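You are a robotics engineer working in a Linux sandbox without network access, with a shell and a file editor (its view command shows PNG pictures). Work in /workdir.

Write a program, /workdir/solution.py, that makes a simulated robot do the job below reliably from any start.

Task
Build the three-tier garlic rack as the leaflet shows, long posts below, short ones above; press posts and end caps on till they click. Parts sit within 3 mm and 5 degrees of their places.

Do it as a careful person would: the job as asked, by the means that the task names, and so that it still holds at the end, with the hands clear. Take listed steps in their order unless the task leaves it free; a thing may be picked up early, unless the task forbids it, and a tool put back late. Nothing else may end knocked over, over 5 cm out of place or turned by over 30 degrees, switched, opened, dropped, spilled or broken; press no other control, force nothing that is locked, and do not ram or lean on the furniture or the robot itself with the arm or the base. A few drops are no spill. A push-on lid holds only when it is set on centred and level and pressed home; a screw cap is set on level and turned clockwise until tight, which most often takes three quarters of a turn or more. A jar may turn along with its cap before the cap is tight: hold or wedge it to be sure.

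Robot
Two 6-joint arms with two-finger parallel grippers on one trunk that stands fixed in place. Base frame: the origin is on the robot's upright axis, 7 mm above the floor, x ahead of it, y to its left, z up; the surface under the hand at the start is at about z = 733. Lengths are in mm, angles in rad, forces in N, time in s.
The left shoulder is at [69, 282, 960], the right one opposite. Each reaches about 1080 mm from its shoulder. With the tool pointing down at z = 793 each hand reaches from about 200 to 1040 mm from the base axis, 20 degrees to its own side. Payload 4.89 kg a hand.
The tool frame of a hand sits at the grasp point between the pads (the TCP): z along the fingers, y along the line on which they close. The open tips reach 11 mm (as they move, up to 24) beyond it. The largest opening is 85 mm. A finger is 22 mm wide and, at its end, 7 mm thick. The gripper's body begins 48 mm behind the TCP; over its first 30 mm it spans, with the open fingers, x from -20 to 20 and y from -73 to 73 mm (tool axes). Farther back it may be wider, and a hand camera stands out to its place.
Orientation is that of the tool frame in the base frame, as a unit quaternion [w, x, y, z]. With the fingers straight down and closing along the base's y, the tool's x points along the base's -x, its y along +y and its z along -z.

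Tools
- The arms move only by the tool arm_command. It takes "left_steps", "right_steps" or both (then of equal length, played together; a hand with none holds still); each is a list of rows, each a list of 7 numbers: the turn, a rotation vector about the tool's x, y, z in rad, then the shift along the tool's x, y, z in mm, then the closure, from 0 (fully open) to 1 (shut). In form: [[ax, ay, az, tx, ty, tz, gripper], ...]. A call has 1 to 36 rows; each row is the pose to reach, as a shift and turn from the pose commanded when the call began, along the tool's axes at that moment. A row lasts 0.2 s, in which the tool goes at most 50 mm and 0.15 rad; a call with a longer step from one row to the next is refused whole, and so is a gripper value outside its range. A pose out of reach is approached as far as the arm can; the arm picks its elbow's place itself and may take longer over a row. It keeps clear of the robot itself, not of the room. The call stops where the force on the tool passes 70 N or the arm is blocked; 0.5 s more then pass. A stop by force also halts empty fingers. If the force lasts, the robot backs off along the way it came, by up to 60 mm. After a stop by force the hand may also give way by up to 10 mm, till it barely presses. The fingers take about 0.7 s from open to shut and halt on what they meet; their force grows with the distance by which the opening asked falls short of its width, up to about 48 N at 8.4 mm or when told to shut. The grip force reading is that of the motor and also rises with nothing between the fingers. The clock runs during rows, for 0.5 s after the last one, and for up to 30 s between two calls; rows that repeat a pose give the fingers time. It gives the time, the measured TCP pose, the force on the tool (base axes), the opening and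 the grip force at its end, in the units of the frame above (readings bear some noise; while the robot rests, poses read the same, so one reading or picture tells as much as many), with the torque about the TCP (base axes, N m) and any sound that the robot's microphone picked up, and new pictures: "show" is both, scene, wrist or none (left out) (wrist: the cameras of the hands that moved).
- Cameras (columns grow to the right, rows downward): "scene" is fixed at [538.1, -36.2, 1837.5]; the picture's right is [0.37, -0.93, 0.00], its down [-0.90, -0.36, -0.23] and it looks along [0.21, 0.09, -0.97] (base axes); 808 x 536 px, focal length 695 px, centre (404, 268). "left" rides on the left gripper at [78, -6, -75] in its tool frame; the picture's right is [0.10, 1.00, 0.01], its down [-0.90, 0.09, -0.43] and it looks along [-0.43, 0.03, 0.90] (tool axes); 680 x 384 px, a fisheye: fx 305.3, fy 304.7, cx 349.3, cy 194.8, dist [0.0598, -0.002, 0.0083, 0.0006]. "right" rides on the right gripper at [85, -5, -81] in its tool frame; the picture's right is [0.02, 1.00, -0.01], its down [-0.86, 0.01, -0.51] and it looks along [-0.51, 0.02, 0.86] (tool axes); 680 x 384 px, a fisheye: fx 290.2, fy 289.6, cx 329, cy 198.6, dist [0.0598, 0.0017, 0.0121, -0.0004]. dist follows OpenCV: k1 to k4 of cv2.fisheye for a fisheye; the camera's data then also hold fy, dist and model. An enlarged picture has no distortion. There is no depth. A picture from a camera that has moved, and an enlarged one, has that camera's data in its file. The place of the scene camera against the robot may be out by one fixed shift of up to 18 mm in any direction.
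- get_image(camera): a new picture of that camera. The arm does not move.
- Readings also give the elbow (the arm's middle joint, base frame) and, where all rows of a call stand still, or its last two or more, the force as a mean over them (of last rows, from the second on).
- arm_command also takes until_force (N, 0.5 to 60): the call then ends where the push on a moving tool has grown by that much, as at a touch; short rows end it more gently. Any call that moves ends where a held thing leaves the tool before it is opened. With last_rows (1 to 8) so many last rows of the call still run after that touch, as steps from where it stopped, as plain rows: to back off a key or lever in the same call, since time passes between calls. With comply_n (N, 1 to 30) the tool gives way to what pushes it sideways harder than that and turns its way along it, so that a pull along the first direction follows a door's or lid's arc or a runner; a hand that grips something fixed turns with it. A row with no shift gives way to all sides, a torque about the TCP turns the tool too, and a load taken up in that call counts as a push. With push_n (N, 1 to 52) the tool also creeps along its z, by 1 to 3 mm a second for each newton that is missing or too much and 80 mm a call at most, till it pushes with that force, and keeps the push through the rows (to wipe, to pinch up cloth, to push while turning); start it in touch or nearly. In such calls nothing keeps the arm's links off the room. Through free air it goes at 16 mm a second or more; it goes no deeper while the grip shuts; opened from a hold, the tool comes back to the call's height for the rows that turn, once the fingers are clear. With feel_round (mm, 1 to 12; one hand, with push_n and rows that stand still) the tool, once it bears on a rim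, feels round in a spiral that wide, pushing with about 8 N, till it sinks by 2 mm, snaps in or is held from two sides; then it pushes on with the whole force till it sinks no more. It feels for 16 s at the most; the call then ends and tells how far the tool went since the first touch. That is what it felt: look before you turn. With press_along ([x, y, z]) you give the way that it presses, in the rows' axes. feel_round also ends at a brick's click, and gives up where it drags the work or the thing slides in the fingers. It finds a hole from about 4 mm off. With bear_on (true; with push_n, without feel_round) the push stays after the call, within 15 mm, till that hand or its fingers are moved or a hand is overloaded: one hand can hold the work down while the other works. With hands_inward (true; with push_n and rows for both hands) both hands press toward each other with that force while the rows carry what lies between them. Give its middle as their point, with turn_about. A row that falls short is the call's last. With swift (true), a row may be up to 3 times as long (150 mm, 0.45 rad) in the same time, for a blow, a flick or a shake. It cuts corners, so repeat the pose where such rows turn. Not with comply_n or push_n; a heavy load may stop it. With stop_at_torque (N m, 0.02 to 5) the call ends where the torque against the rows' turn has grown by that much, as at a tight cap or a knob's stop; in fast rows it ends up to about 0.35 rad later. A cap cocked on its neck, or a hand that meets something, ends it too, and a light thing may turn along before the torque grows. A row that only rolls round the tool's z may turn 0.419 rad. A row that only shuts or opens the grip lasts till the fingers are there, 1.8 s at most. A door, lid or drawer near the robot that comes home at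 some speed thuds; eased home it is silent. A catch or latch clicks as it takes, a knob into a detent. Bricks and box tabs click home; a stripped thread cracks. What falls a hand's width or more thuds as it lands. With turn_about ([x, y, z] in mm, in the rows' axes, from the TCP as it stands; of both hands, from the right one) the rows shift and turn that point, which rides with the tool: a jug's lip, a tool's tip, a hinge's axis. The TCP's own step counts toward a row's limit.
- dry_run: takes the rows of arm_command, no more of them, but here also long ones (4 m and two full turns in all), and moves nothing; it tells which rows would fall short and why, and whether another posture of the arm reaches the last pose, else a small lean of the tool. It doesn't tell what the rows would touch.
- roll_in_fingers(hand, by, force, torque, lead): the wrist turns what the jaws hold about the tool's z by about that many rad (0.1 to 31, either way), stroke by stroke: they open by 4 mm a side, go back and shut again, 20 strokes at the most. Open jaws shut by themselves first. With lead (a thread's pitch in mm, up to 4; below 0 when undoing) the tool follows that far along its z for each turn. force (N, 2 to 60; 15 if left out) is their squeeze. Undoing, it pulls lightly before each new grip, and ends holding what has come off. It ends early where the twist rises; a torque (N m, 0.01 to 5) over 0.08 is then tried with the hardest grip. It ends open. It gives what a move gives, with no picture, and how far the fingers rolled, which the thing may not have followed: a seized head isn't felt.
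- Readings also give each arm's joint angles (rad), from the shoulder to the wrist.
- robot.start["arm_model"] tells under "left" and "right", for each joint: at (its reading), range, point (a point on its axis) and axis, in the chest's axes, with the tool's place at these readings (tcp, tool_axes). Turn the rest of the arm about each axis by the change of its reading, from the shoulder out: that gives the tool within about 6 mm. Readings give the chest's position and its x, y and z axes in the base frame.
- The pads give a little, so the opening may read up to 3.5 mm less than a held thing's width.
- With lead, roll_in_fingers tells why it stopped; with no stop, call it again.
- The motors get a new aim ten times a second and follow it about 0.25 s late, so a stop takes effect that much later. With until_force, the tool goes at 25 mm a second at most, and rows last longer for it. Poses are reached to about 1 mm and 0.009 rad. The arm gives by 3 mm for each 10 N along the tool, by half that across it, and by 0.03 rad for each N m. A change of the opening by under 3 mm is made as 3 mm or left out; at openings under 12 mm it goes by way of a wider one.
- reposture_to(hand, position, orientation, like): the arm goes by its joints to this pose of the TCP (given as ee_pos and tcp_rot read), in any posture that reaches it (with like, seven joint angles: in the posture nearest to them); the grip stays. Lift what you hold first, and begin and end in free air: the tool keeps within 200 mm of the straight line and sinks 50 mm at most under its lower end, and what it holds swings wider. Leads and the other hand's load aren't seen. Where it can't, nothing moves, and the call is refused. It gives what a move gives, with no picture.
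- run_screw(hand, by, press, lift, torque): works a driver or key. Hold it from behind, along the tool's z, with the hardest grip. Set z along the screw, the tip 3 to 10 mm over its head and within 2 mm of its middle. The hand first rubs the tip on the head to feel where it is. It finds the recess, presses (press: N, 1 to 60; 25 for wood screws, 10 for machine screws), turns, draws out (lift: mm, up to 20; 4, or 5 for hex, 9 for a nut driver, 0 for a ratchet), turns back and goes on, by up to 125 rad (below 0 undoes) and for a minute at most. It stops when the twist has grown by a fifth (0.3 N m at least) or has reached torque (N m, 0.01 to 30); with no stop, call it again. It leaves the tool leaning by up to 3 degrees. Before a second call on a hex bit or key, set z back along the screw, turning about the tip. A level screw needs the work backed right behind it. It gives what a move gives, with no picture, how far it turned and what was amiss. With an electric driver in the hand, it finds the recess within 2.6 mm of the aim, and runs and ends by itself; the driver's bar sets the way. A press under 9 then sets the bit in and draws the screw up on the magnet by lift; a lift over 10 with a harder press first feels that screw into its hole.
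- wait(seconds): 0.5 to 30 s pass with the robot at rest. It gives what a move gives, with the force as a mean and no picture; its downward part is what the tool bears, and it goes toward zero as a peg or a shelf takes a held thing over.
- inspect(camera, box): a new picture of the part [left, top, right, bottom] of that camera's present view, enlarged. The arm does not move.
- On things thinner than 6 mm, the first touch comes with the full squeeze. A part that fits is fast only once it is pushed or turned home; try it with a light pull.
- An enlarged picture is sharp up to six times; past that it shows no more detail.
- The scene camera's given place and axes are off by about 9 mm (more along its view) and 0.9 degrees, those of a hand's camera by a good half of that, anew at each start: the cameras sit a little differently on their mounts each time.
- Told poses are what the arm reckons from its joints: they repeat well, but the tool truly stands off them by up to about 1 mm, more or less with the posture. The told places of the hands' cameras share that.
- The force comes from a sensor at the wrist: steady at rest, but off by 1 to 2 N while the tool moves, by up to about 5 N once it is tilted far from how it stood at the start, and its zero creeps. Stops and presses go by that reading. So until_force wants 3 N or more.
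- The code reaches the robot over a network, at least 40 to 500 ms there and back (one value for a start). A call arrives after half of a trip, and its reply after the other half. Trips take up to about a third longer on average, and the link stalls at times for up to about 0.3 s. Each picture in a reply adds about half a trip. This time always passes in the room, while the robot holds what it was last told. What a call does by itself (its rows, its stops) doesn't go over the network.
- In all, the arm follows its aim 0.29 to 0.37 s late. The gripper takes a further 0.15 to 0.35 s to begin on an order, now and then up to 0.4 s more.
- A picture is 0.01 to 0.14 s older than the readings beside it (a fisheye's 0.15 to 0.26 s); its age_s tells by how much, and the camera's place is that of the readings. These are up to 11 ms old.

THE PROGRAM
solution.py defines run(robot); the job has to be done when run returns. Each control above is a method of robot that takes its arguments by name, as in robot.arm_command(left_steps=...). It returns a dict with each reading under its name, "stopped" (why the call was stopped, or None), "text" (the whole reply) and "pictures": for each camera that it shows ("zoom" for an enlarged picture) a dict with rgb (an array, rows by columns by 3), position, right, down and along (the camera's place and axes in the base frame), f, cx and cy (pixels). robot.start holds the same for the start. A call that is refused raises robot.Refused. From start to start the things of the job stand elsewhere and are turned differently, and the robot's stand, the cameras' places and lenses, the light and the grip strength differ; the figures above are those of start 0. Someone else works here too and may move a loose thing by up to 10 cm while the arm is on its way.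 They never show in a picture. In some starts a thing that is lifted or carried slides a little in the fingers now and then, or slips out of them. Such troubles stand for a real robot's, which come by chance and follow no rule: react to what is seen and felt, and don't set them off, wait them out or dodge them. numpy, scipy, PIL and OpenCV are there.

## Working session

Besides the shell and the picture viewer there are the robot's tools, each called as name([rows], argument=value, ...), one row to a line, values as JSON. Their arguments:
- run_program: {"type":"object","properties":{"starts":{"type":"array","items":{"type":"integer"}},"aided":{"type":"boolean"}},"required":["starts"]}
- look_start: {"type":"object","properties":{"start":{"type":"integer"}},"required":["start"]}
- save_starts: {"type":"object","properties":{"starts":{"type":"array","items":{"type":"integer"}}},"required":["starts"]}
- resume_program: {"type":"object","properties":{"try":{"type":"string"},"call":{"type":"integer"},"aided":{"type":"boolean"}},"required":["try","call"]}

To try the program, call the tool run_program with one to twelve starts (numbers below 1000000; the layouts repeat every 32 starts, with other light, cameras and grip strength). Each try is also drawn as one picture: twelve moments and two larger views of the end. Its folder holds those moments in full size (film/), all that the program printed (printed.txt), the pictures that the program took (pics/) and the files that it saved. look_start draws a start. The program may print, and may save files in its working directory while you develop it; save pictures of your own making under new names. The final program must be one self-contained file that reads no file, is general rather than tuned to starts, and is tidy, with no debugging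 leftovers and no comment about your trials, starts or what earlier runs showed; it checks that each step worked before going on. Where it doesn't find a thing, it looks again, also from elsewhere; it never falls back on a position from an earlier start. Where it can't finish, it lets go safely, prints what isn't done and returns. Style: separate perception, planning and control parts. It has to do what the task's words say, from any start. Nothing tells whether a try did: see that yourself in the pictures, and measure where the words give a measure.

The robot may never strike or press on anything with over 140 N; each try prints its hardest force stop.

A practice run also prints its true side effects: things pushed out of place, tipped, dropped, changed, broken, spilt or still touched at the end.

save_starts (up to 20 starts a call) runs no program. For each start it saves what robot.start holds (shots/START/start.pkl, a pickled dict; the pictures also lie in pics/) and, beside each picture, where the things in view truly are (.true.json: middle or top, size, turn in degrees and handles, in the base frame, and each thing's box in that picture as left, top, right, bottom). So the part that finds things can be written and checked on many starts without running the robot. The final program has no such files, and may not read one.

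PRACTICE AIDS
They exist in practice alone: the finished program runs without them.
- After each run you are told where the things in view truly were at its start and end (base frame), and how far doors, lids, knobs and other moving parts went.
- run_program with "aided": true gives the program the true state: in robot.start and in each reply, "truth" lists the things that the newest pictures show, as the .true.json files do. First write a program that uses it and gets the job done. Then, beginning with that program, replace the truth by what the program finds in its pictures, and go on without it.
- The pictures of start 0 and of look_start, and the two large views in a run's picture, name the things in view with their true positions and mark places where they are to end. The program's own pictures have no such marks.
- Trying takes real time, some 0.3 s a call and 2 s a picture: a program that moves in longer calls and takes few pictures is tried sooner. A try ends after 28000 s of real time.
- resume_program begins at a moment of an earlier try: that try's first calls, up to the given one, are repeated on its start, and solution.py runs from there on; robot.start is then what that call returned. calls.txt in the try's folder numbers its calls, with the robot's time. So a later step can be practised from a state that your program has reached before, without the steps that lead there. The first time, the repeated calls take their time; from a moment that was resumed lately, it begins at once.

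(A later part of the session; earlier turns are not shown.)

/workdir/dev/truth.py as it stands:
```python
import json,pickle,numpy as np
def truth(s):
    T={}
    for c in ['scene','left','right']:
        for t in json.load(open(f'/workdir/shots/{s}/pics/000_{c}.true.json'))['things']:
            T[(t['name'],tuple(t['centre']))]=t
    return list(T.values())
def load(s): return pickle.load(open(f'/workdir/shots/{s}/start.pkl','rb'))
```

run_program(starts=[161,150,164,166,167,168,169,170,175,177,179,180], aided=true)

```text
start 161: the program ran to its end; ended at 488 s after 223 calls; force stops 0; side effects: none; picture: runs/018_start161/film.png
truly, at the start (base frame, mm): green basket middle [805.0, -31.0, 776.0], turned -172.0 degrees; red basket middle [724.0, -348.0, 776.0], turned 90.0 degrees; yellow basket middle [738.0, 395.0, 776.0], turned 32.0 degrees; long post middle [760.0, 161.0, 798.0], turned -10.0 degrees; long post middle [843.0, -184.0, 798.0], turned -37.0 degrees; long post middle [922.0, 94.0, 798.0], turned 22.0 degrees; long post middle [733.0, -209.0, 798.0], turned 18.0 degrees; short post middle [603.0, -190.0, 785.0], turned -17.0 degrees; short post middle [756.0, -180.0, 785.0], turned 1.0 degrees; short post middle [702.0, 149.0, 785.0], turned -19.0 degrees; short post middle [667.0, 129.0, 785.0], turned 3.0 degrees; end cap middle [636.0, 52.0, 760.0], turned 78.0 degrees; end cap middle [611.0, 3.0, 760.0], turned 69.0 degrees; end cap middle [615.0, -60.0, 760.0], turned -32.0 degrees; end cap middle [614.0, -111.0, 760.0], turned -21.0 degrees
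truly, at the end (base frame, mm): green basket middle [806.0, -31.0, 776.0], turned -172.0 degrees; red basket middle [807.0, -30.0, 904.0], turned -173.0 degrees; yellow basket middle [808.0, -30.0, 1008.0], turned 8.0 degrees; long post middle [896.0, -80.0, 840.0], turned -31.0 degrees; long post middle [716.0, 19.0, 840.0], turned -14.0 degrees; long post middle [881.0, 41.0, 840.0], turned -30.0 degrees; long post middle [732.0, -102.0, 840.0], turned -4.0 degrees; short post middle [733.0, -101.0, 956.0], turned -10.0 degrees; short post middle [881.0, 41.0, 956.0], turned -7.0 degrees; short post middle [897.0, -80.0, 956.0], turned -26.0 degrees; short post middle [717.0, 19.0, 956.0], turned -5.0 degrees; end cap middle [898.0, -80.0, 1035.0], turned 85.0 degrees; end cap middle [717.0, 19.0, 1035.0], turned 62.0 degrees; end cap middle [882.0, 41.0, 1035.0], turned -10.0 degrees; end cap middle [733.0, -101.0, 1035.0], turned 16.0 degrees
The rack is built.

start 150: the program ran to its end; ended at 640 s after 241 calls; force stops 0; side effects: none; picture: runs/018_start150/film.png
truly, at the start (base frame, mm): green basket middle [897.0, -18.0, 769.0], turned 126.0 degrees; red basket middle [760.0, 332.0, 769.0], turned -56.0 degrees; yellow basket middle [964.0, -441.0, 769.0], turned 50.0 degrees; long post middle [666.0, 139.0, 789.0], turned 20.0 degrees; long post middle [716.0, 92.0, 789.0], turned 8.0 degrees; long post middle [744.0, 143.0, 789.0], turned -22.0 degrees; long post middle [762.0, -190.0, 789.0], turned 0.0 degrees; short post middle [703.0, -211.0, 777.0], turned 38.0 degrees; short post middle [866.0, 101.0, 777.0], turned 12.0 degrees; short post middle [827.0, -221.0, 777.0], turned 5.0 degrees; short post middle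 [917.0, -172.0, 777.0], turned -28.0 degrees; end cap middle [819.0, 160.0, 754.0], turned -144.0 degrees; end cap middle [710.0, 1.0, 754.0], turned 173.0 degrees; end cap middle [762.0, -64.0, 754.0], turned -86.0 degrees; end cap middle [665.0, -67.0, 754.0], turned 6.0 degrees
truly, at the end (base frame, mm): green basket middle [897.0, -18.0, 769.0], turned 126.0 degrees; red basket middle [897.0, -19.0, 891.0], turned -54.0 degrees; yellow basket middle [898.0, -19.0, 988.0], turned 126.0 degrees; long post middle [804.0, 11.0, 830.0], turned 12.0 degrees; long post middle [897.0, 79.0, 830.0], turned 14.0 degrees; long post middle [897.0, -116.0, 830.0], turned -45.0 degrees; long post middle [990.0, -48.0, 830.0], turned 6.0 degrees; short post middle [898.0, -116.0, 940.0], turned 43.0 degrees; short post middle [897.0, 79.0, 940.0], turned 48.0 degrees; short post middle [805.0, 11.0, 940.0], turned 22.0 degrees; short post middle [990.0, -48.0, 940.0], turned -66.0 degrees; end cap middle [898.0, -116.0, 1014.0], turned -97.0 degrees; end cap middle [991.0, -48.0, 1014.0], turned -165.0 degrees; end cap middle [898.0, 78.0, 1014.0], turned -51.0 degrees; end cap middle [805.0, 10.0, 1014.0], turned 27.0 degrees
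Looking again: the cap slipped out of the fingers.
The rack is built.

start 164: the program ran to its end; ended at 528 s after 230 calls; force stops 0; side effects: none; picture: runs/018_start164/film.png
truly, at the start (base frame, mm): green basket middle [864.0, 3.0, 773.0], turned -167.0 degrees; red basket middle [762.0, 377.0, 773.0], turned -162.0 degrees; yellow basket middle [883.0, -349.0, 773.0], turned -8.0 degrees; long post middle [781.0, 224.0, 795.0], turned -7.0 degrees; long post middle [972.0, -143.0, 795.0], turned -3.0 degrees; long post middle [743.0, -121.0, 795.0], turned 0.0 degrees; long post middle [779.0, 167.0, 795.0], turned -36.0 degrees; short post middle [850.0, 156.0, 782.0], turned 48.0 degrees; short post middle [883.0, -205.0, 782.0], turned 20.0 degrees; short post middle [838.0, -126.0, 782.0], turned 1.0 degrees; short post middle [855.0, 230.0, 782.0], turned -19.0 degrees; end cap middle [844.0, 103.0, 758.0], turned 42.0 degrees; end cap middle [690.0, 75.0, 758.0], turned 28.0 degrees; end cap middle [720.0, -31.0, 758.0], turned 20.0 degrees; end cap middle [789.0, -118.0, 758.0], turned 20.0 degrees
truly, at the end (base frame, mm): green basket middle [866.0, 3.0, 773.0], turned -167.0 degrees; red basket middle [867.0, 3.0, 901.0], turned -167.0 degrees; yellow basket middle [868.0, 3.0, 1003.0], turned 13.0 degrees; long post middle [933.0, 80.0, 837.0], turned 7.0 degrees; long post middle [960.0, -37.0, 837.0], turned -5.0 degrees; long post middle [800.0, -75.0, 837.0], turned -1.0 degrees; long post middle [773.0, 43.0, 837.0], turned -37.0 degrees; short post middle [773.0, 43.0, 952.0], turned 47.0 degrees; short post middle [801.0, -74.0, 952.0], turned 34.0 degrees; short post middle [961.0, -37.0, 952.0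], turned -46.0 degrees; short post middle [934.0, 81.0, 952.0], turned -35.0 degrees; end cap middle [934.0, 81.0, 1030.0], turned 71.0 degrees; end cap middle [802.0, -74.0, 1030.0], turned 57.0 degrees; end cap middle [774.0, 43.0, 1030.0], turned 18.0 degrees; end cap middle [962.0, -37.0, 1030.0], turned 18.0 degrees
The rack is built.

start 166: the program ran to its end; ended at 504 s after 226 calls; force stops 0; side effects: none; picture: runs/018_start166/film.png
truly, at the start (base frame, mm): green basket middle [857.0, 94.0, 759.0], turned -39.0 degrees; red basket middle [802.0, 470.0, 759.0], turned -171.0 degrees; yellow basket middle [825.0, -282.0, 759.0], turned -149.0 degrees; long post middle [687.0, -116.0, 782.0], turned 41.0 degrees; long post middle [789.0, 246.0, 782.0], turned 26.0 degrees; long post middle [934.0, -102.0, 782.0], turned -11.0 degrees; long post middle [902.0, 228.0, 782.0], turned -3.0 degrees; short post middle [680.0, 272.0, 769.0], turned 18.0 degrees; short post middle [733.0, -98.0, 769.0], turned 16.0 degrees; short post middle [822.0, -115.0, 769.0], turned -9.0 degrees; short post middle [845.0, 235.0, 769.0], turned 39.0 degrees; end cap middle [740.0, 275.0, 743.0], turned 72.0 degrees; end cap middle [677.0, 135.0, 743.0], turned 20.0 degrees; end cap middle [684.0, 72.0, 743.0], turned 91.0 degrees; end cap middle [691.0, -35.0, 743.0], turned 64.0 degrees
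truly, at the end (base frame, mm): green basket middle [857.0, 93.0, 759.0], turned -39.0 degrees; red basket middle [858.0, 92.0, 895.0], turned 141.0 degrees; yellow basket middle [858.0, 92.0, 1004.0], turned -39.0 degrees; long post middle [749.0, 98.0, 827.0], turned 47.0 degrees; long post middle [966.0, 88.0, 827.0], turned 6.0 degrees; long post middle [885.0, -12.0, 827.0], turned -5.0 degrees; long post middle [830.0, 198.0, 827.0], turned -13.0 degrees; short post middle [830.0, 197.0, 950.0], turned 10.0 degrees; short post middle [749.0, 98.0, 950.0], turned 37.0 degrees; short post middle [886.0, -13.0, 950.0], turned -3.0 degrees; short post middle [966.0, 87.0, 950.0], turned 135.0 degrees; end cap middle [830.0, 197.0, 1033.0], turned -12.0 degrees; end cap middle [967.0, 87.0, 1033.0], turned 26.0 degrees; end cap middle [886.0, -12.0, 1033.0], turned 68.0 degrees; end cap middle [750.0, 98.0, 1033.0], turned 100.0 degrees
The rack is built.

start 167: the program ran to its end; ended at 438 s after 189 calls; force stops 0; side effects: none; picture: runs/018_start167/film.png
truly, at the start (base frame, mm): green basket middle [853.0, -41.0, 765.0], turned -62.0 degrees; red basket middle [898.0, -422.0, 765.0], turned -96.0 degrees; yellow basket middle [910.0, 362.0, 765.0], turned -53.0 degrees; long post middle [839.0, 193.0, 787.0], turned 29.0 degrees; long post middle [779.0, -175.0, 787.0], turned -18.0 degrees; long post middle [684.0, -158.0, 787.0], turned -21.0 degrees; long post middle [877.0, -198.0, 787.0], turned -58.0 degrees; short post middle [713.0, 210.0, 774.0], turned -12.0 degrees; short post middle [736.0, -205.0, 774.0], turned -16.0 degrees; short post middle [984.0, 145.0, 774.0], turned 3.0 degrees; short post middle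 [761.0, 187.0, 774.0], turned -7.0 degrees; end cap middle [702.0, 87.0, 748.0], turned 112.0 degrees; end cap middle [708.0, 36.0, 748.0], turned 178.0 degrees; end cap middle [702.0, -33.0, 748.0], turned -143.0 degrees; end cap middle [677.0, -64.0, 748.0], turned -10.0 degrees
truly, at the end (base frame, mm): green basket middle [854.0, -41.0, 765.0], turned -61.0 degrees; red basket middle [855.0, -41.0, 898.0], turned -61.0 degrees; yellow basket middle [855.0, -40.0, 1005.0], turned -61.0 degrees; long post middle [758.0, 5.0, 831.0], turned 13.0 degrees; long post middle [951.0, -86.0, 831.0], turned -20.0 degrees; long post middle [868.0, 65.0, 831.0], turned -7.0 degrees; long post middle [840.0, -146.0, 831.0], turned -44.0 degrees; short post middle [951.0, -86.0, 952.0], turned -15.0 degrees; short post middle [841.0, -146.0, 952.0], turned -1.0 degrees; short post middle [869.0, 65.0, 952.0], turned 1.0 degrees; short post middle [758.0, 4.0, 952.0], turned -10.0 degrees; end cap middle [759.0, 5.0, 1033.0], turned 111.0 degrees; end cap middle [869.0, 65.0, 1033.0], turned -123.0 degrees; end cap middle [952.0, -85.0, 1033.0], turned -144.0 degrees; end cap middle [842.0, -146.0, 1033.0], turned 48.0 degrees
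The rack is built.

start 168: the program ran to its end; ended at 538 s after 196 calls; force stops 0; side effects: none; picture: runs/018_start168/film.png
truly, at the start (base frame, mm): green basket middle [827.0, 74.0, 763.0], turned -85.0 degrees; red basket middle [814.0, -313.0, 763.0], turned 176.0 degrees; yellow basket middle [749.0, 454.0, 763.0], turned -126.0 degrees; long post middle [627.0, 223.0, 786.0], turned 28.0 degrees; long post middle [681.0, 226.0, 786.0], turned -10.0 degrees; long post middle [767.0, 217.0, 786.0], turned 14.0 degrees; long post middle [877.0, 243.0, 786.0], turned 44.0 degrees; short post middle [801.0, -137.0, 773.0], turned 44.0 degrees; short post middle [726.0, -122.0, 773.0], turned 22.0 degrees; short post middle [815.0, -55.0, 773.0], turned -9.0 degrees; short post middle [816.0, -97.0, 773.0], turned -8.0 degrees; end cap middle [664.0, 148.0, 747.0], turned 151.0 degrees; end cap middle [648.0, 54.0, 747.0], turned 171.0 degrees; end cap middle [700.0, -61.0, 747.0], turned -72.0 degrees; end cap middle [666.0, 10.0, 747.0], turned -8.0 degrees
truly, at the end (base frame, mm): green basket middle [827.0, 74.0, 763.0], turned -85.0 degrees; red basket middle [827.0, 74.0, 897.0], turned -85.0 degrees; yellow basket middle [828.0, 74.0, 1005.0], turned 95.0 degrees; long post middle [772.0, -18.0, 830.0], turned 4.0 degrees; long post middle [882.0, 166.0, 830.0], turned -19.0 degrees; long post middle [898.0, -7.0, 830.0], turned 4.0 degrees; long post middle [756.0, 154.0, 830.0], turned 34.0 degrees; short post middle [772.0, -18.0, 951.0], turned 20.0 degrees; short post middle [883.0, 165.0, 951.0], turned 42.0 degrees; short post middle [898.0, -7.0, 951.0], turned -93.0 degrees; short post middle [757.0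, 154.0, 951.0], turned -18.0 degrees; end cap middle [898.0, -7.0, 1033.0], turned 155.0 degrees; end cap middle [883.0, 165.0, 1033.0], turned 161.0 degrees; end cap middle [772.0, -18.0, 1033.0], turned -36.0 degrees; end cap middle [757.0, 154.0, 1033.0], turned -18.0 degrees
The rack is built.

start 169: the program ran to its end; ended at 558 s after 244 calls; force stops 0; side effects: none; picture: runs/018_start169/film.png
truly, at the start (base frame, mm): green basket middle [890.0, -104.0, 777.0], turned 68.0 degrees; red basket middle [865.0, 223.0, 777.0], turned 64.0 degrees; yellow basket middle [787.0, -496.0, 777.0], turned -100.0 degrees; long post middle [750.0, -60.0, 800.0], turned -12.0 degrees; long post middle [819.0, 69.0, 800.0], turned -39.0 degrees; long post middle [704.0, -247.0, 800.0], turned 26.0 degrees; long post middle [750.0, -303.0, 800.0], turned 6.0 degrees; short post middle [703.0, -301.0, 787.0], turned 6.0 degrees; short post middle [722.0, -214.0, 787.0], turned -17.0 degrees; short post middle [749.0, 61.0, 787.0], turned 4.0 degrees; short post middle [899.0, 49.0, 787.0], turned -20.0 degrees; end cap middle [776.0, 0.0, 760.0], turned 16.0 degrees; end cap middle [688.0, 4.0, 760.0], turned -16.0 degrees; end cap middle [724.0, -110.0, 760.0], turned 16.0 degrees; end cap middle [701.0, -62.0, 760.0], turned 4.0 degrees
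truly, at the end (base frame, mm): green basket middle [891.0, -101.0, 777.0], turned 66.0 degrees; red basket middle [892.0, -100.0, 913.0], turned 66.0 degrees; yellow basket middle [892.0, -100.0, 1022.0], turned 66.0 degrees; long post middle [985.0, -46.0, 845.0], turned -6.0 degrees; long post middle [867.0, 6.0, 845.0], turned -48.0 degrees; long post middle [797.0, -155.0, 845.0], turned -12.0 degrees; long post middle [915.0, -207.0, 845.0], turned 13.0 degrees; short post middle [915.0, -207.0, 968.0], turned 12.0 degrees; short post middle [798.0, -155.0, 968.0], turned -10.0 degrees; short post middle [986.0, -46.0, 968.0], turned -19.0 degrees; short post middle [868.0, 6.0, 968.0], turned 31.0 degrees; end cap middle [916.0, -207.0, 1051.0], turned 7.0 degrees; end cap middle [798.0, -155.0, 1051.0], turned -23.0 degrees; end cap middle [868.0, 6.0, 1051.0], turned 38.0 degrees; end cap middle [986.0, -46.0, 1051.0], turned 25.0 degrees
Looking again: the red basket slipped out of the fingers.
The rack is built.

start 170: the program ran to its end; ended at 666 s after 272 calls; force stops 0; side effects: none; picture: runs/018_start170/film.png
truly, at the start (base frame, mm): green basket middle [882.0, -53.0, 756.0], turned 176.0 degrees; red basket middle [858.0, 306.0, 756.0], turned -70.0 degrees; yellow basket middle [795.0, -319.0, 756.0], turned 176.0 degrees; long post middle [828.0, 93.0, 776.0], turned -4.0 degrees; long post middle [835.0, -153.0, 776.0], turned -18.0 degrees; long post middle [941.0, 150.0, 776.0], turned -49.0 degrees; long post middle [693.0, -195.0, 776.0], turned -56.0 degrees; short post middle [676.0, -115.0, 764.0], turned 3.0 degrees; short post middle [800.0, 174.0, 764.0], turned 4.0 degrees; short post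 middle [985.0, -141.0, 764.0], turned -1.0 degrees; short post middle [855.0, 69.0, 764.0], turned -5.0 degrees; end cap middle [725.0, 133.0, 741.0], turned -24.0 degrees; end cap middle [704.0, 7.0, 741.0], turned 32.0 degrees; end cap middle [798.0, -197.0, 741.0], turned -95.0 degrees; end cap middle [730.0, -136.0, 741.0], turned 49.0 degrees
truly, at the end (base frame, mm): green basket middle [883.0, -51.0, 756.0], turned 176.0 degrees; red basket middle [883.0, -51.0, 875.0], turned -4.0 degrees; yellow basket middle [883.0, -50.0, 971.0], turned 176.0 degrees; long post middle [810.0, 10.0, 815.0], turned 8.0 degrees; long post middle [955.0, -113.0, 815.0], turned -22.0 degrees; long post middle [963.0, -1.0, 815.0], turned -53.0 degrees; long post middle [802.0, -102.0, 815.0], turned -60.0 degrees; short post middle [802.0, -101.0, 923.0], turned 0.0 degrees; short post middle [810.0, 11.0, 923.0], turned 0.0 degrees; short post middle [955.0, -112.0, 923.0], turned 43.0 degrees; short post middle [963.0, 0.0, 923.0], turned 66.0 degrees; end cap middle [955.0, -112.0, 996.0], turned -29.0 degrees; end cap middle [963.0, 1.0, 996.0], turned 36.0 degrees; end cap middle [802.0, -101.0, 996.0], turned -66.0 degrees; end cap middle [810.0, 11.0, 996.0], turned 24.0 degrees
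The rack is built.

start 175: the program ran to its end; ended at 492 s after 212 calls; force stops 0; side effects: none; picture: runs/018_start175/film.png
truly, at the start (base frame, mm): green basket middle [881.0, 36.0, 770.0], turned 5.0 degrees; yellow basket middle [785.0, -299.0, 770.0], turned -148.0 degrees; red basket middle [829.0, 378.0, 770.0], turned 26.0 degrees; long post middle [695.0, 182.0, 791.0], turned 1.0 degrees; long post middle [834.0, -87.0, 791.0], turned 51.0 degrees; long post middle [726.0, -68.0, 791.0], turned -21.0 degrees; long post middle [758.0, 51.0, 791.0], turned 18.0 degrees; short post middle [713.0, 139.0, 779.0], turned 35.0 degrees; short post middle [797.0, -95.0, 779.0], turned -2.0 degrees; short post middle [878.0, -101.0, 779.0], turned -5.0 degrees; short post middle [709.0, 66.0, 779.0], turned 15.0 degrees; end cap middle [673.0, 123.0, 756.0], turned 51.0 degrees; end cap middle [660.0, 2.0, 756.0], turned -2.0 degrees; end cap middle [734.0, -16.0, 756.0], turned -26.0 degrees; end cap middle [653.0, -99.0, 756.0], turned 26.0 degrees
truly, at the end (base frame, mm): green basket middle [883.0, 36.0, 770.0], turned 5.0 degrees; yellow basket middle [884.0, 36.0, 890.0], turned -175.0 degrees; red basket middle [885.0, 36.0, 986.0], turned 5.0 degrees; long post middle [802.0, 85.0, 830.0], turned 21.0 degrees; long post middle [812.0, -27.0, 830.0], turned 56.0 degrees; long post middle [965.0, -14.0, 830.0], turned -16.0 degrees; long post middle [955.0, 99.0, 830.0], turned 23.0 degrees; short post middle [956.0, 99.0, 938.0], turned 26.0 degrees; short post middle [966.0, -13.0, 938.0], turned 3.0 degrees; short post middle [812.0, -27.0, 938.0], turned -31.0 degrees; short post middle [802.0, 85.0,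 938.0], turned 35.0 degrees; end cap middle [803.0, 85.0, 1011.0], turned 28.0 degrees; end cap middle [813.0, -27.0, 1011.0], turned 18.0 degrees; end cap middle [967.0, -13.0, 1011.0], turned -6.0 degrees; end cap middle [956.0, 99.0, 1011.0], turned 31.0 degrees
The rack is built.

start 177: the program ran to its end; ended at 528 s after 226 calls; force stops 0; side effects: none; picture: runs/018_start177/film.png
truly, at the start (base frame, mm): green basket middle [922.0, -91.0, 770.0], turned 1.0 degrees; red basket middle [851.0, -433.0, 770.0], turned -175.0 degrees; yellow basket middle [881.0, 187.0, 770.0], turned 169.0 degrees; long post middle [722.0, 99.0, 792.0], turned 25.0 degrees; long post middle [785.0, -214.0, 792.0], turned -41.0 degrees; long post middle [745.0, -182.0, 792.0], turned 23.0 degrees; long post middle [951.0, 68.0, 792.0], turned -36.0 degrees; short post middle [791.0, 21.0, 779.0], turned -24.0 degrees; short post middle [744.0, -269.0, 779.0], turned 37.0 degrees; short post middle [766.0, -71.0, 779.0], turned 0.0 degrees; short post middle [867.0, -293.0, 753.0], turned -45.0 degrees; end cap middle [765.0, 69.0, 754.0], turned 175.0 degrees; end cap middle [756.0, -140.0, 754.0], turned 15.0 degrees; end cap middle [700.0, -164.0, 754.0], turned 140.0 degrees; end cap middle [688.0, -241.0, 754.0], turned 110.0 degrees
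truly, at the end (base frame, mm): green basket middle [904.0, -149.0, 770.0], turned -90.0 degrees; red basket middle [904.0, -149.0, 899.0], turned -90.0 degrees; yellow basket middle [905.0, -149.0, 1002.0], turned 90.0 degrees; long post middle [964.0, -66.0, 834.0], turned 10.0 degrees; long post middle [843.0, -232.0, 834.0], turned -41.0 degrees; long post middle [965.0, -232.0, 834.0], turned 39.0 degrees; long post middle [843.0, -67.0, 834.0], turned -37.0 degrees; short post middle [844.0, -232.0, 950.0], turned -39.0 degrees; short post middle [844.0, -66.0, 950.0], turned 52.0 degrees; short post middle [965.0, -232.0, 950.0], turned -15.0 degrees; short post middle [965.0, -66.0, 950.0], turned 105.0 degrees; end cap middle [966.0, -66.0, 1029.0], turned 174.0 degrees; end cap middle [966.0, -231.0, 1029.0], turned 15.0 degrees; end cap middle [845.0, -231.0, 1029.0], turned 170.0 degrees; end cap middle [844.0, -66.0, 1029.0], turned 155.0 degrees
The rack is built.

start 179: the program ran to its end; ended at 513 s after 228 calls; force stops 0; side effects: none; picture: runs/018_start179/film.png
truly, at the start (base frame, mm): green basket middle [947.0, -205.0, 764.0], turned 179.0 degrees; red basket middle [857.0, 134.0, 764.0], turned -34.0 degrees; yellow basket middle [792.0, -631.0, 764.0], turned 40.0 degrees; long post middle [819.0, -118.0, 785.0], turned -33.0 degrees; long post middle [727.0, -32.0, 785.0], turned 7.0 degrees; long post middle [788.0, -352.0, 785.0], turned -9.0 degrees; long post middle [792.0, -396.0, 785.0], turned -11.0 degrees; short post middle [849.0, -379.0, 773.0], turned 0.0 degrees; short post middle [699.0, -314.0, 773.0], turned 14.0 degrees; short post middle [812.0, 40.0, 773.0], turned -33.0 degrees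; short post middle [801.0, -23.0, 773.0], turned 2.0 degrees; end cap middle [760.0, -152.0, 748.0], turned -44.0 degrees; end cap middle [723.0, -134.0, 748.0], turned -112.0 degrees; end cap middle [766.0, -82.0, 748.0], turned -163.0 degrees; end cap middle [768.0, -274.0, 748.0], turned 3.0 degrees
truly, at the end (base frame, mm): green basket middle [900.0, -200.0, 764.0], turned -120.0 degrees; red basket middle [901.0, -200.0, 891.0], turned -120.0 degrees; yellow basket middle [901.0, -200.0, 993.0], turned 60.0 degrees; long post middle [993.0, -159.0, 828.0], turned -33.0 degrees; long post middle [889.0, -99.0, 828.0], turned 8.0 degrees; long post middle [911.0, -302.0, 828.0], turned -8.0 degrees; long post middle [807.0, -241.0, 828.0], turned 48.0 degrees; short post middle [808.0, -241.0, 942.0], turned 0.0 degrees; short post middle [912.0, -301.0, 942.0], turned 14.0 degrees; short post middle [890.0, -99.0, 942.0], turned -47.0 degrees; short post middle [994.0, -159.0, 942.0], turned -13.0 degrees; end cap middle [912.0, -301.0, 1020.0], turned -29.0 degrees; end cap middle [808.0, -241.0, 1020.0], turned -112.0 degrees; end cap middle [890.0, -99.0, 1020.0], turned -149.0 degrees; end cap middle [994.0, -159.0, 1020.0], turned 17.0 degrees
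The rack is built.

start 180: the program ran to its end; ended at 631 s after 241 calls; force stops 0; side effects: none; picture: runs/018_start180/film.png
truly, at the start (base frame, mm): green basket middle [956.0, 85.0, 772.0], turned 174.0 degrees; yellow basket middle [924.0, -232.0, 772.0], turned 140.0 degrees; red basket middle [789.0, 400.0, 772.0], turned -65.0 degrees; long post middle [805.0, 212.0, 792.0], turned 19.0 degrees; long post middle [759.0, -2.0, 792.0], turned 36.0 degrees; long post middle [791.0, 71.0, 792.0], turned 3.0 degrees; long post middle [948.0, 311.0, 792.0], turned 22.0 degrees; short post middle [706.0, 154.0, 780.0], turned 8.0 degrees; short post middle [806.0, -94.0, 780.0], turned -8.0 degrees; short post middle [796.0, -45.0, 780.0], turned 14.0 degrees; short post middle [801.0, 273.0, 780.0], turned 36.0 degrees; end cap middle [716.0, 243.0, 757.0], turned -171.0 degrees; end cap middle [781.0, 105.0, 757.0], turned 99.0 degrees; end cap middle [829.0, 126.0, 757.0], turned -23.0 degrees; end cap middle [735.0, -70.0, 757.0], turned 13.0 degrees
truly, at the end (base frame, mm): green basket middle [900.0, 50.0, 772.0], turned 59.0 degrees; yellow basket middle [901.0, 50.0, 892.0], turned -120.0 degrees; red basket middle [902.0, 50.0, 989.0], turned -120.0 degrees; long post middle [812.0, 12.0, 832.0], turned 4.0 degrees; long post middle [910.0, -46.0, 832.0], turned 36.0 degrees; long post middle [891.0, 146.0, 832.0], turned 2.0 degrees; long post middle [989.0, 88.0, 832.0], turned 7.0 degrees; short post middle [989.0, 88.0, 940.0], turned 8.0 degrees; short post middle [891.0, 146.0, 940.0], turned 36.0 degrees; short post middle [910.0, -45.0, 940.0], turned -2.0 degrees; short post middle [813.0, 12.0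, 940.0], turned 52.0 degrees; end cap middle [892.0, 146.0, 1014.0], turned -142.0 degrees; end cap middle [911.0, -45.0, 1014.0], turned 84.0 degrees; end cap middle [990.0, 88.0, 1014.0], turned -23.0 degrees; end cap middle [813.0, 12.0, 1014.0], turned 13.0 degrees
Looking again: the fingers didn't close on the red basket.
The rack is built.
```

```bash
cd /workdir && python dev/sum.py 018
```

```text
== 018_start150
[154 404] CARRY right cap [819. 159. 755.] -> [988. -48. 1004.] seat lean 40/40 camz -0.6 cost 1.0
  [159 419] cmd r {} [810.1, 150.6, 970.8] F [-1.7, 0.5, 0.0] w 0.0 thud STOP8
  [159 419] PRINT Looking again: the cap slipped out of the fingers.
  [176 474] refit cap False d [0. 0. 0.] tilt [0. 0. 0.] gap 0.0 sup [0.18 2.12] vs [41.8 75.6 260.3] tilt 0
  [176 474] refit cap False d [0. 0. 0.] tilt [0. 0. 0.] gap 0.0 sup [0.09 3.84] vs [133.1 -51.9 260.3] tilt 0
  [176 474] refit cap False d [0. 0. 0.] tilt [0. 0. 0.] gap 0.0 sup [0.1 2.73] vs [226.4 14.9 260.3] tilt 0
  [176 474] refit cap False d [0. 0. 0.] tilt [0. 0. 0.] gap 0.0 sup [0.06 3.11] vs [176.1 -60.6 260.3] tilt 90
  tips 0 maxF 47 lat 5.5 minF -1
== 018_start161
  tips 0 maxF 41 lat 5.8 minF 0
== 018_start164
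  tips 0 maxF 50 lat 4.8 minF 0
== 018_start166
  tips 0 maxF 41 lat 5.1 minF 0
== 018_start167
  tips 0 maxF 15 lat 3.3 minF 1
== 018_start168
  tips 0 maxF 26 lat 5.0 minF -0
== 018_start169
[76 174] CARRY left red basket [865. 223. 777.] -> [890. -102. 885.] seat lean 20/20 camz -0.3 cost 0.4
  [81 189] PRINT Looking again: the red basket slipped out of the fingers.
[214 495] CARRY right cap [776. -0. 761.] -> [916. -207. 1040.] seat lean 20/20 camz -0.3 cost 0.2
  [220 511] held cap SLID d [-3.6 -0.3 2.7] tilt [70. 8. -2.] sup [0.95 0.66] vs [-1.4 -0.2 0.7] tilt 3
  tips 0 maxF 40 lat 3.7 minF -1
== 018_start170
  tips 3 maxF 53 lat 4.2 minF -0
== 018_start175
  tips 0 maxF 39 lat 3.1 minF 0
== 018_start177
  tips 0 maxF 38 lat 4.5 minF 0
== 018_start179
  tips 0 maxF 50 lat 3.9 minF 0
== 018_start180
[147 379] CARRY left red basket [788. 399. 773.] -> [900. 50. 965.] seat lean 20/20 camz -0.3 cost 0.3
  [153 400] take failed: widths [25.3, 0.0, 25.9] wanted 3.8
  [153 400] PRINT Looking again: the fingers didn't close on the red basket.
  [169 450] refit red basket False d [0. 0. 0.] tilt [0. 0. 0.] gap 0.0 sup [0.03 2.33] vs [-71.5 8.6 0.8] tilt 0
  tips 0 maxF 27 lat 3.6 minF -0
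```

View /workdir/runs/018_start177/film.png

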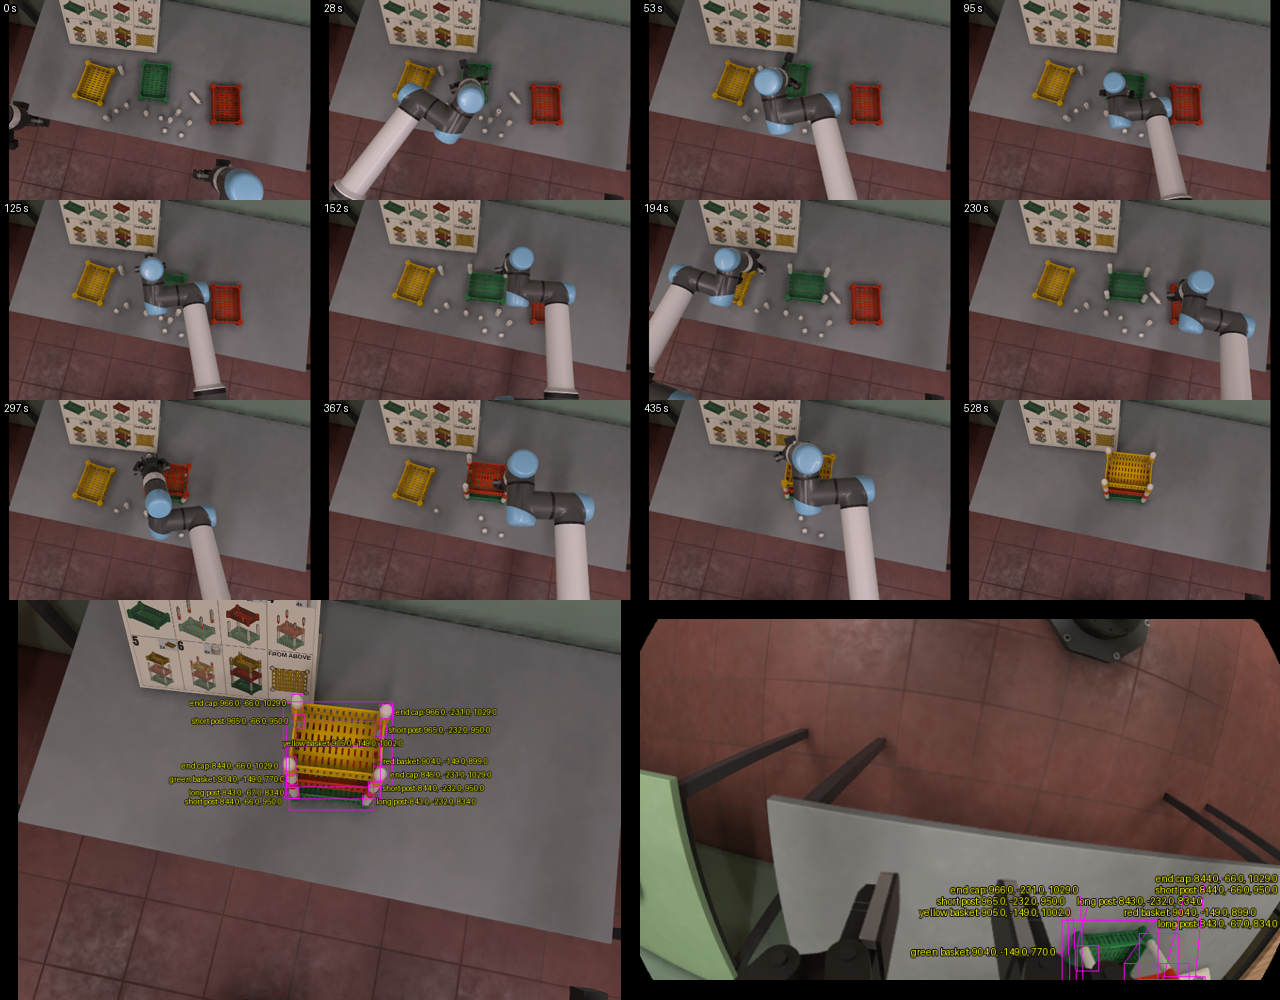

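```bash
cd /workdir; cat dev/mc.py; cat dev/simplan.py; cat dev/stuck.py; cat dev/par.sh; nproc
```

```text
"""planner Monte Carlo: the target of a random carry is moved or dropped"""
from simplan import *
def trial(s,w0,arms,rng,mode,show=False):
    w=S.World(w0.ground,w0.scale,[t.copy() for t in w0.loose],w0.leaflet,w0.order,w0.outline); P=S.Planner(arms,w)
    w.rack=S.Rack(w0.rack.base,w.order); when=rng.integers(0,14); last=None; n=0; what=''; out=[]
    while n<40:
        for seat in w.rack.open_places():
            b=w.basket(seat.colour) if seat.kind=='basket' else None
            if b and b.gap_to(seat)<=S.SEATED: w.loose.remove(b); w.rack.built.append(seat)
        if not w.rack.open_places(): return True,what,out
        c=P.next_carry(last); n+=1
        if not c: 
            pickle.dump((w,arms),open(f'/tmp/stuck_{s}_{mode}_{when}.pkl','wb')); return False,what+f' [{s}_{mode}_{when}] STUCK '+w.rack.open_places()[0].name,out
        if n-1==when:
            t=c.thing; oth=S.solids([x for x in w.things if x is not t],w.ground)
            for _ in range(500):
                d=S.yawed(rng.uniform(0,7))[:,0]*(rng.uniform(40,100) if mode=='move' else rng.uniform(0,70)); h=rng.uniform(0,7)
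                if mode=='move' or t.kind=='basket': u=t.copy(S.pose_of(d,np.eye(3)))
                elif t.kind=='cap' and rng.random()<.3: u=S.Thing('cap',[*(t.middle+d)[:2],w.ground+S.CAP_HEIGHT*w.scale],S.turn([np.pi,0,0]),w.scale)
                else: u=S.lying_part(t.kind,t.middle+d,h,w.ground,w.scale)
                if S.clearance(*u.balls(),oth)>(4 if mode=='move' else 0) and w.inset(u.middle)>-60: break
            t.pose=u.pose; what='%s %s ax %s gap %.0f'%(t.name,t.middle.round(),t.axis.round(1),S.clearance(*u.balls(),oth)); continue
        w.loose.remove(c.thing); seat=c.goal in w.rack.places and c.thing.kind!='basket'
        (w.rack.built if seat else w.loose).append(c.goal if seat else c.goal.copy()); last=c.side
        out.append('%s%s%s%d/%.1f'%('' if c.goal in w.rack.places else '*',c.thing.name[0],c.side[0].upper(),round(np.degrees(np.arccos(min(1,-c.place[2,2])))),c.cost))
    return False,what+' LOOP',out
if __name__=='__main__':
  for s in map(int,sys.argv[1:]):
    w0,arms=world_of(s); w0.rack=S.Planner(arms,w0).choose_site(); rng=np.random.default_rng(s)
    for mode in ['move']*2+['drop']*3:
        ok,what,out=trial(s,w0,arms,rng,mode); print('ok' if ok else 'BAD',s,mode,what,' '.join(out[-6:]) if not ok else len(out),flush=True)
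from lib import *
from truth import *
import sys
def world_of(s):
    T=truth(s); d=load(s); things=from_truth(T); sc=things[0].scale; z=things[0].position[2]
    v=S.View('scene',d['pictures']['scene'],np.zeros(6))
    B=[t for t in things if t.kind=='basket']
    bb=[b.copy() for b in B]; a=S.Adjustment(bb,[v],np.full(7,1e-5),calibrate=True); a.spread[a.slots['world']]=1e-5; a.run(55).run(5)
    for t in T:
        if t['name']!='leaflet' and t['tilt']>30:
            c=[S.lying_part(t['name'],t['centre'],h,z,sc) for h in np.radians(np.arange(0,360,7.5))]
            sco=[S.Outline(p,v).best_shift(2)[1] for p in c]; things.append(c[int(np.argmax(sco))])
    sheet,order=S.read_leaflet(v,z,B)
    pts=np.vstack([t.balls()[0][:,:2] for t in things])
    w=S.World(z,sc,things,sheet,order,S.ConvexHull(pts).equations)
    arms={}
    for a in S.SIDES:
        p=d['pictures'][a]; q=d[a+'_tcp_rot']; tool=S.pose_of(d[a+'_ee_pos'],S.Rotation.from_quat([*q[1:],q[0]]).as_matrix())
        arms[a]=S.Kinematics(d['arm_model'][a],np.array(d['chest position']),np.linalg.inv(tool)@S.pose_of(p['position'],np.column_stack([p['right'],p['down'],p['along']])))
    return w,arms
def sim(s,verbose=False,jitter=None):
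    w,arms=world_of(s); P=S.Planner(arms,w); t0=time.time()
    w.rack=P.choose_site(); g=[t for t in w.loose if t.colour==w.order[0]][0]; t1=time.time()
    out=['%d site %s->%s'%(s,g.position[:2].round(),w.rack.base.position[:2].round())]
    if np.allclose(g.pose,w.rack.base.pose): w.loose.remove(g); w.rack.built.append(w.rack.base)
    at={a:S.park_pose(arms[a],np.array([500,0,1800.])) for a in arms}; last=None; n=0
    while w.rack.open_places() and n<40:
        if jitter: jitter(w,n)
        c=P.next_carry(last); n+=1
        if not c: out.append('STUCK '+w.rack.open_places()[0].name); break
        k=arms[c.side]; seat=c.goal in w.rack.places; flag=''
        if last and last!=c.side:
            if not S.find_route(arms[last],at[last],S.park_pose(arms[last],np.array([500,0,1800.])),arms[last].hand_balls(36),S.solids(w.things,w.ground),w.ground): flag+='!P'
            at[last]=S.park_pose(arms[last],np.array([500,0,1800.]))
        if not S.find_route(k,at[c.side],c.pick,k.hand_balls(c.grasp.opening),S.solids(w.things,w.ground),w.ground): flag+='!A'
        w.loose.remove(c.thing); hb=k.hand_balls(c.grasp.width); tb=c.thing.balls()
        body=np.vstack([hb[0],S.placed(np.linalg.inv(c.pick),tb[0])]),np.append(hb[1],tb[1])
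        if not S.find_route(k,c.pick,c.place,body,S.solids(w.things,w.ground),w.ground): flag+='!C'
        (w.rack.built if seat else w.loose).append(c.goal); at[c.side]=c.place; last=c.side
        out.append('%s%s%s%d/%.1f%s'%('' if seat else '*',c.thing.name[0],c.side[0].upper(),round(np.degrees(np.arccos(min(1,-c.place[2,2])))),c.cost,flag))
    print(' '.join(out),'n=%d t=%.0f+%.0f'%(n,t1-t0,time.time()-t1),flush=True)
if __name__=='__main__':
    for s in map(int,sys.argv[1:]): sim(s)
from lib import *
ims=[];lab=[]
def top(w,hi=None):
    im=np.full((600,600,3),90,np.uint8); P=lambda p:(int(300-(p[1]-w.rack.base.position[1])),int(1180-p[0]))
    for t in w.things:
        if t.kind=='leaflet': cv2.polylines(im,[np.array([P(p) for p in t.to_world([[0,-212,0],[0,212,0]])])],0,(255,255,255),2); continue
        col={'green':(0,160,0),'red':(0,0,200),'yellow':(0,200,220),'white':(255,255,255) if t.upright else (255,120,255)}[t.colour]
        for c,r in zip(*t.balls()): cv2.circle(im,P(c),int(r),col,-1)
        if t.kind!='basket': cv2.putText(im,t.kind[0],P(t.middle+[-4,4,0]),0,.4,(0,0,0))
    return im
for f in sorted(glob.glob('/tmp/stuck_*')):
    w,arms=pickle.load(open(f,'rb')); P=S.Planner(arms,w); n=w.rack.open_places()[0].name; t=[t for t in w.loose if t.name==n][0]
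    t0=time.time(); c=P.next_carry(None)
    print(f[11:-4],'grasp now %.1f, w/o loose %.1f, alone %.1f'%tuple(S.cost_of(P._carry(t,t,x)) for x in (w.things,w.rack.built+[w.leaflet],[w.leaflet])),c and (c.thing.name,c.thing.middle.round(),c.goal.middle.round(),c.goal.axis.round(1),round(c.cost,1)),'%.1fs'%(time.time()-t0))
    ims.append(top(w)); lab.append(f[11:-4])
tile(ims,5,380,labels=lab)
#!/bin/bash
# usage: par.sh script  -> runs layouts 0..31 on two cores
export OMP_NUM_THREADS=1 OPENBLAS_NUM_THREADS=1
python $1 $(seq 0 15) > o1.txt 2>&1 &
python $1 $(seq 16 31) > o2.txt 2>&1
wait; cat o1.txt o2.txt
2
```

```bash
cd /workdir/dev; cat ../src/*.py > ../bak/v2.py; grep BAD mc.txt; ls /tmp/stuck_* | wc -l; python stuck.py
```

```text
BAD 0 drop long post [738.  40. 743.] ax [-0. -1.  0.] gap 1 [0_drop_1] STUCK long post lL20/0.1 lL0/0.0 lR0/0.0
BAD 2 drop long post [808. 278. 742.] ax [-1.   0.2  0. ] gap 7 [2_drop_0] STUCK long post lR10/0.0 lR0/0.0 lL0/0.0
BAD 2 drop long post [902. -99. 742.] ax [-0.9  0.4  0. ] gap 17 [2_drop_3] STUCK long post lL30/0.3 lL0/0.0 lR10/0.0
BAD 5 drop long post [771. 169. 755.] ax [-0.9  0.4  0. ] gap 10 [5_drop_1] STUCK long post lL20/0.1 lL0/0.0 lR10/0.0
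BAD 9 drop cap [834.   2. 761.] ax [0.8 0.6 0. ] gap 4 [9_drop_12] STUCK cap sR0/0.0 sL20/0.1 yR10/0.1 cR40/0.8 cR20/0.2 cR10/0.1
BAD 11 drop cap [759.  28. 757.] ax [ 0. -0. -1.] gap 30 [11_drop_12] STUCK cap *sR40/0.5 sR50/0.3 yL30/0.5 cR20/0.2 cR10/0.2 cR10/0.1
BAD 12 move short post [1115. -102.  747.] ax [-0.1  1.   0. ] gap 30 [12_move_8] STUCK short post lR20/0.1 lR0/0.0 yL20/0.3 sL10/0.0 sR90/2.2 sR10/0.0
BAD 23 drop long post [ 762. -194.  748.] ax [ 0.1 -1.   0. ] gap 9 [23_drop_2] STUCK long post lR30/0.3 lR10/0.0 lL30/0.3
BAD 30 drop short post [955. -76. 745.] ax [-0.2  1.   0. ] gap 5 [30_drop_10] STUCK short post lL0/0.0 yL0/0.1 sL0/0.0 sR70/0.9 *sR10/0.1 sR50/0.2
BAD 30 drop long post [ 771. -146.  745.] ax [-0.4 -0.9  0. ] gap 26 [30_drop_1] STUCK long post gL10/0.1 lL20/0.1 lL0/0.0 lR10/0.0
10
0_drop_1 grasp now inf, w/o loose inf, alone 0.0 None 1.8s
11_drop_12 grasp now 0.2, w/o loose 0.2, alone 0.2 None 0.9s
12_move_8 grasp now inf, w/o loose inf, alone inf None 2.7s
23_drop_2 grasp now inf, w/o loose 0.1, alone 0.1 None 0.9s
2_drop_0 grasp now inf, w/o loose 0.0, alone 0.0 None 1.5s
2_drop_3 grasp now inf, w/o loose inf, alone 0.0 None 1.5s
30_drop_1 grasp now inf, w/o loose 0.0, alone 0.0 None 1.4s
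30_drop_10 grasp now inf, w/o loose inf, alone 1.7 None 3.2s
5_drop_1 grasp now inf, w/o loose 0.0, alone 0.0 None 1.6s
9_drop_12 grasp now inf, w/o loose inf, alone 0.0 None 1.8s
```

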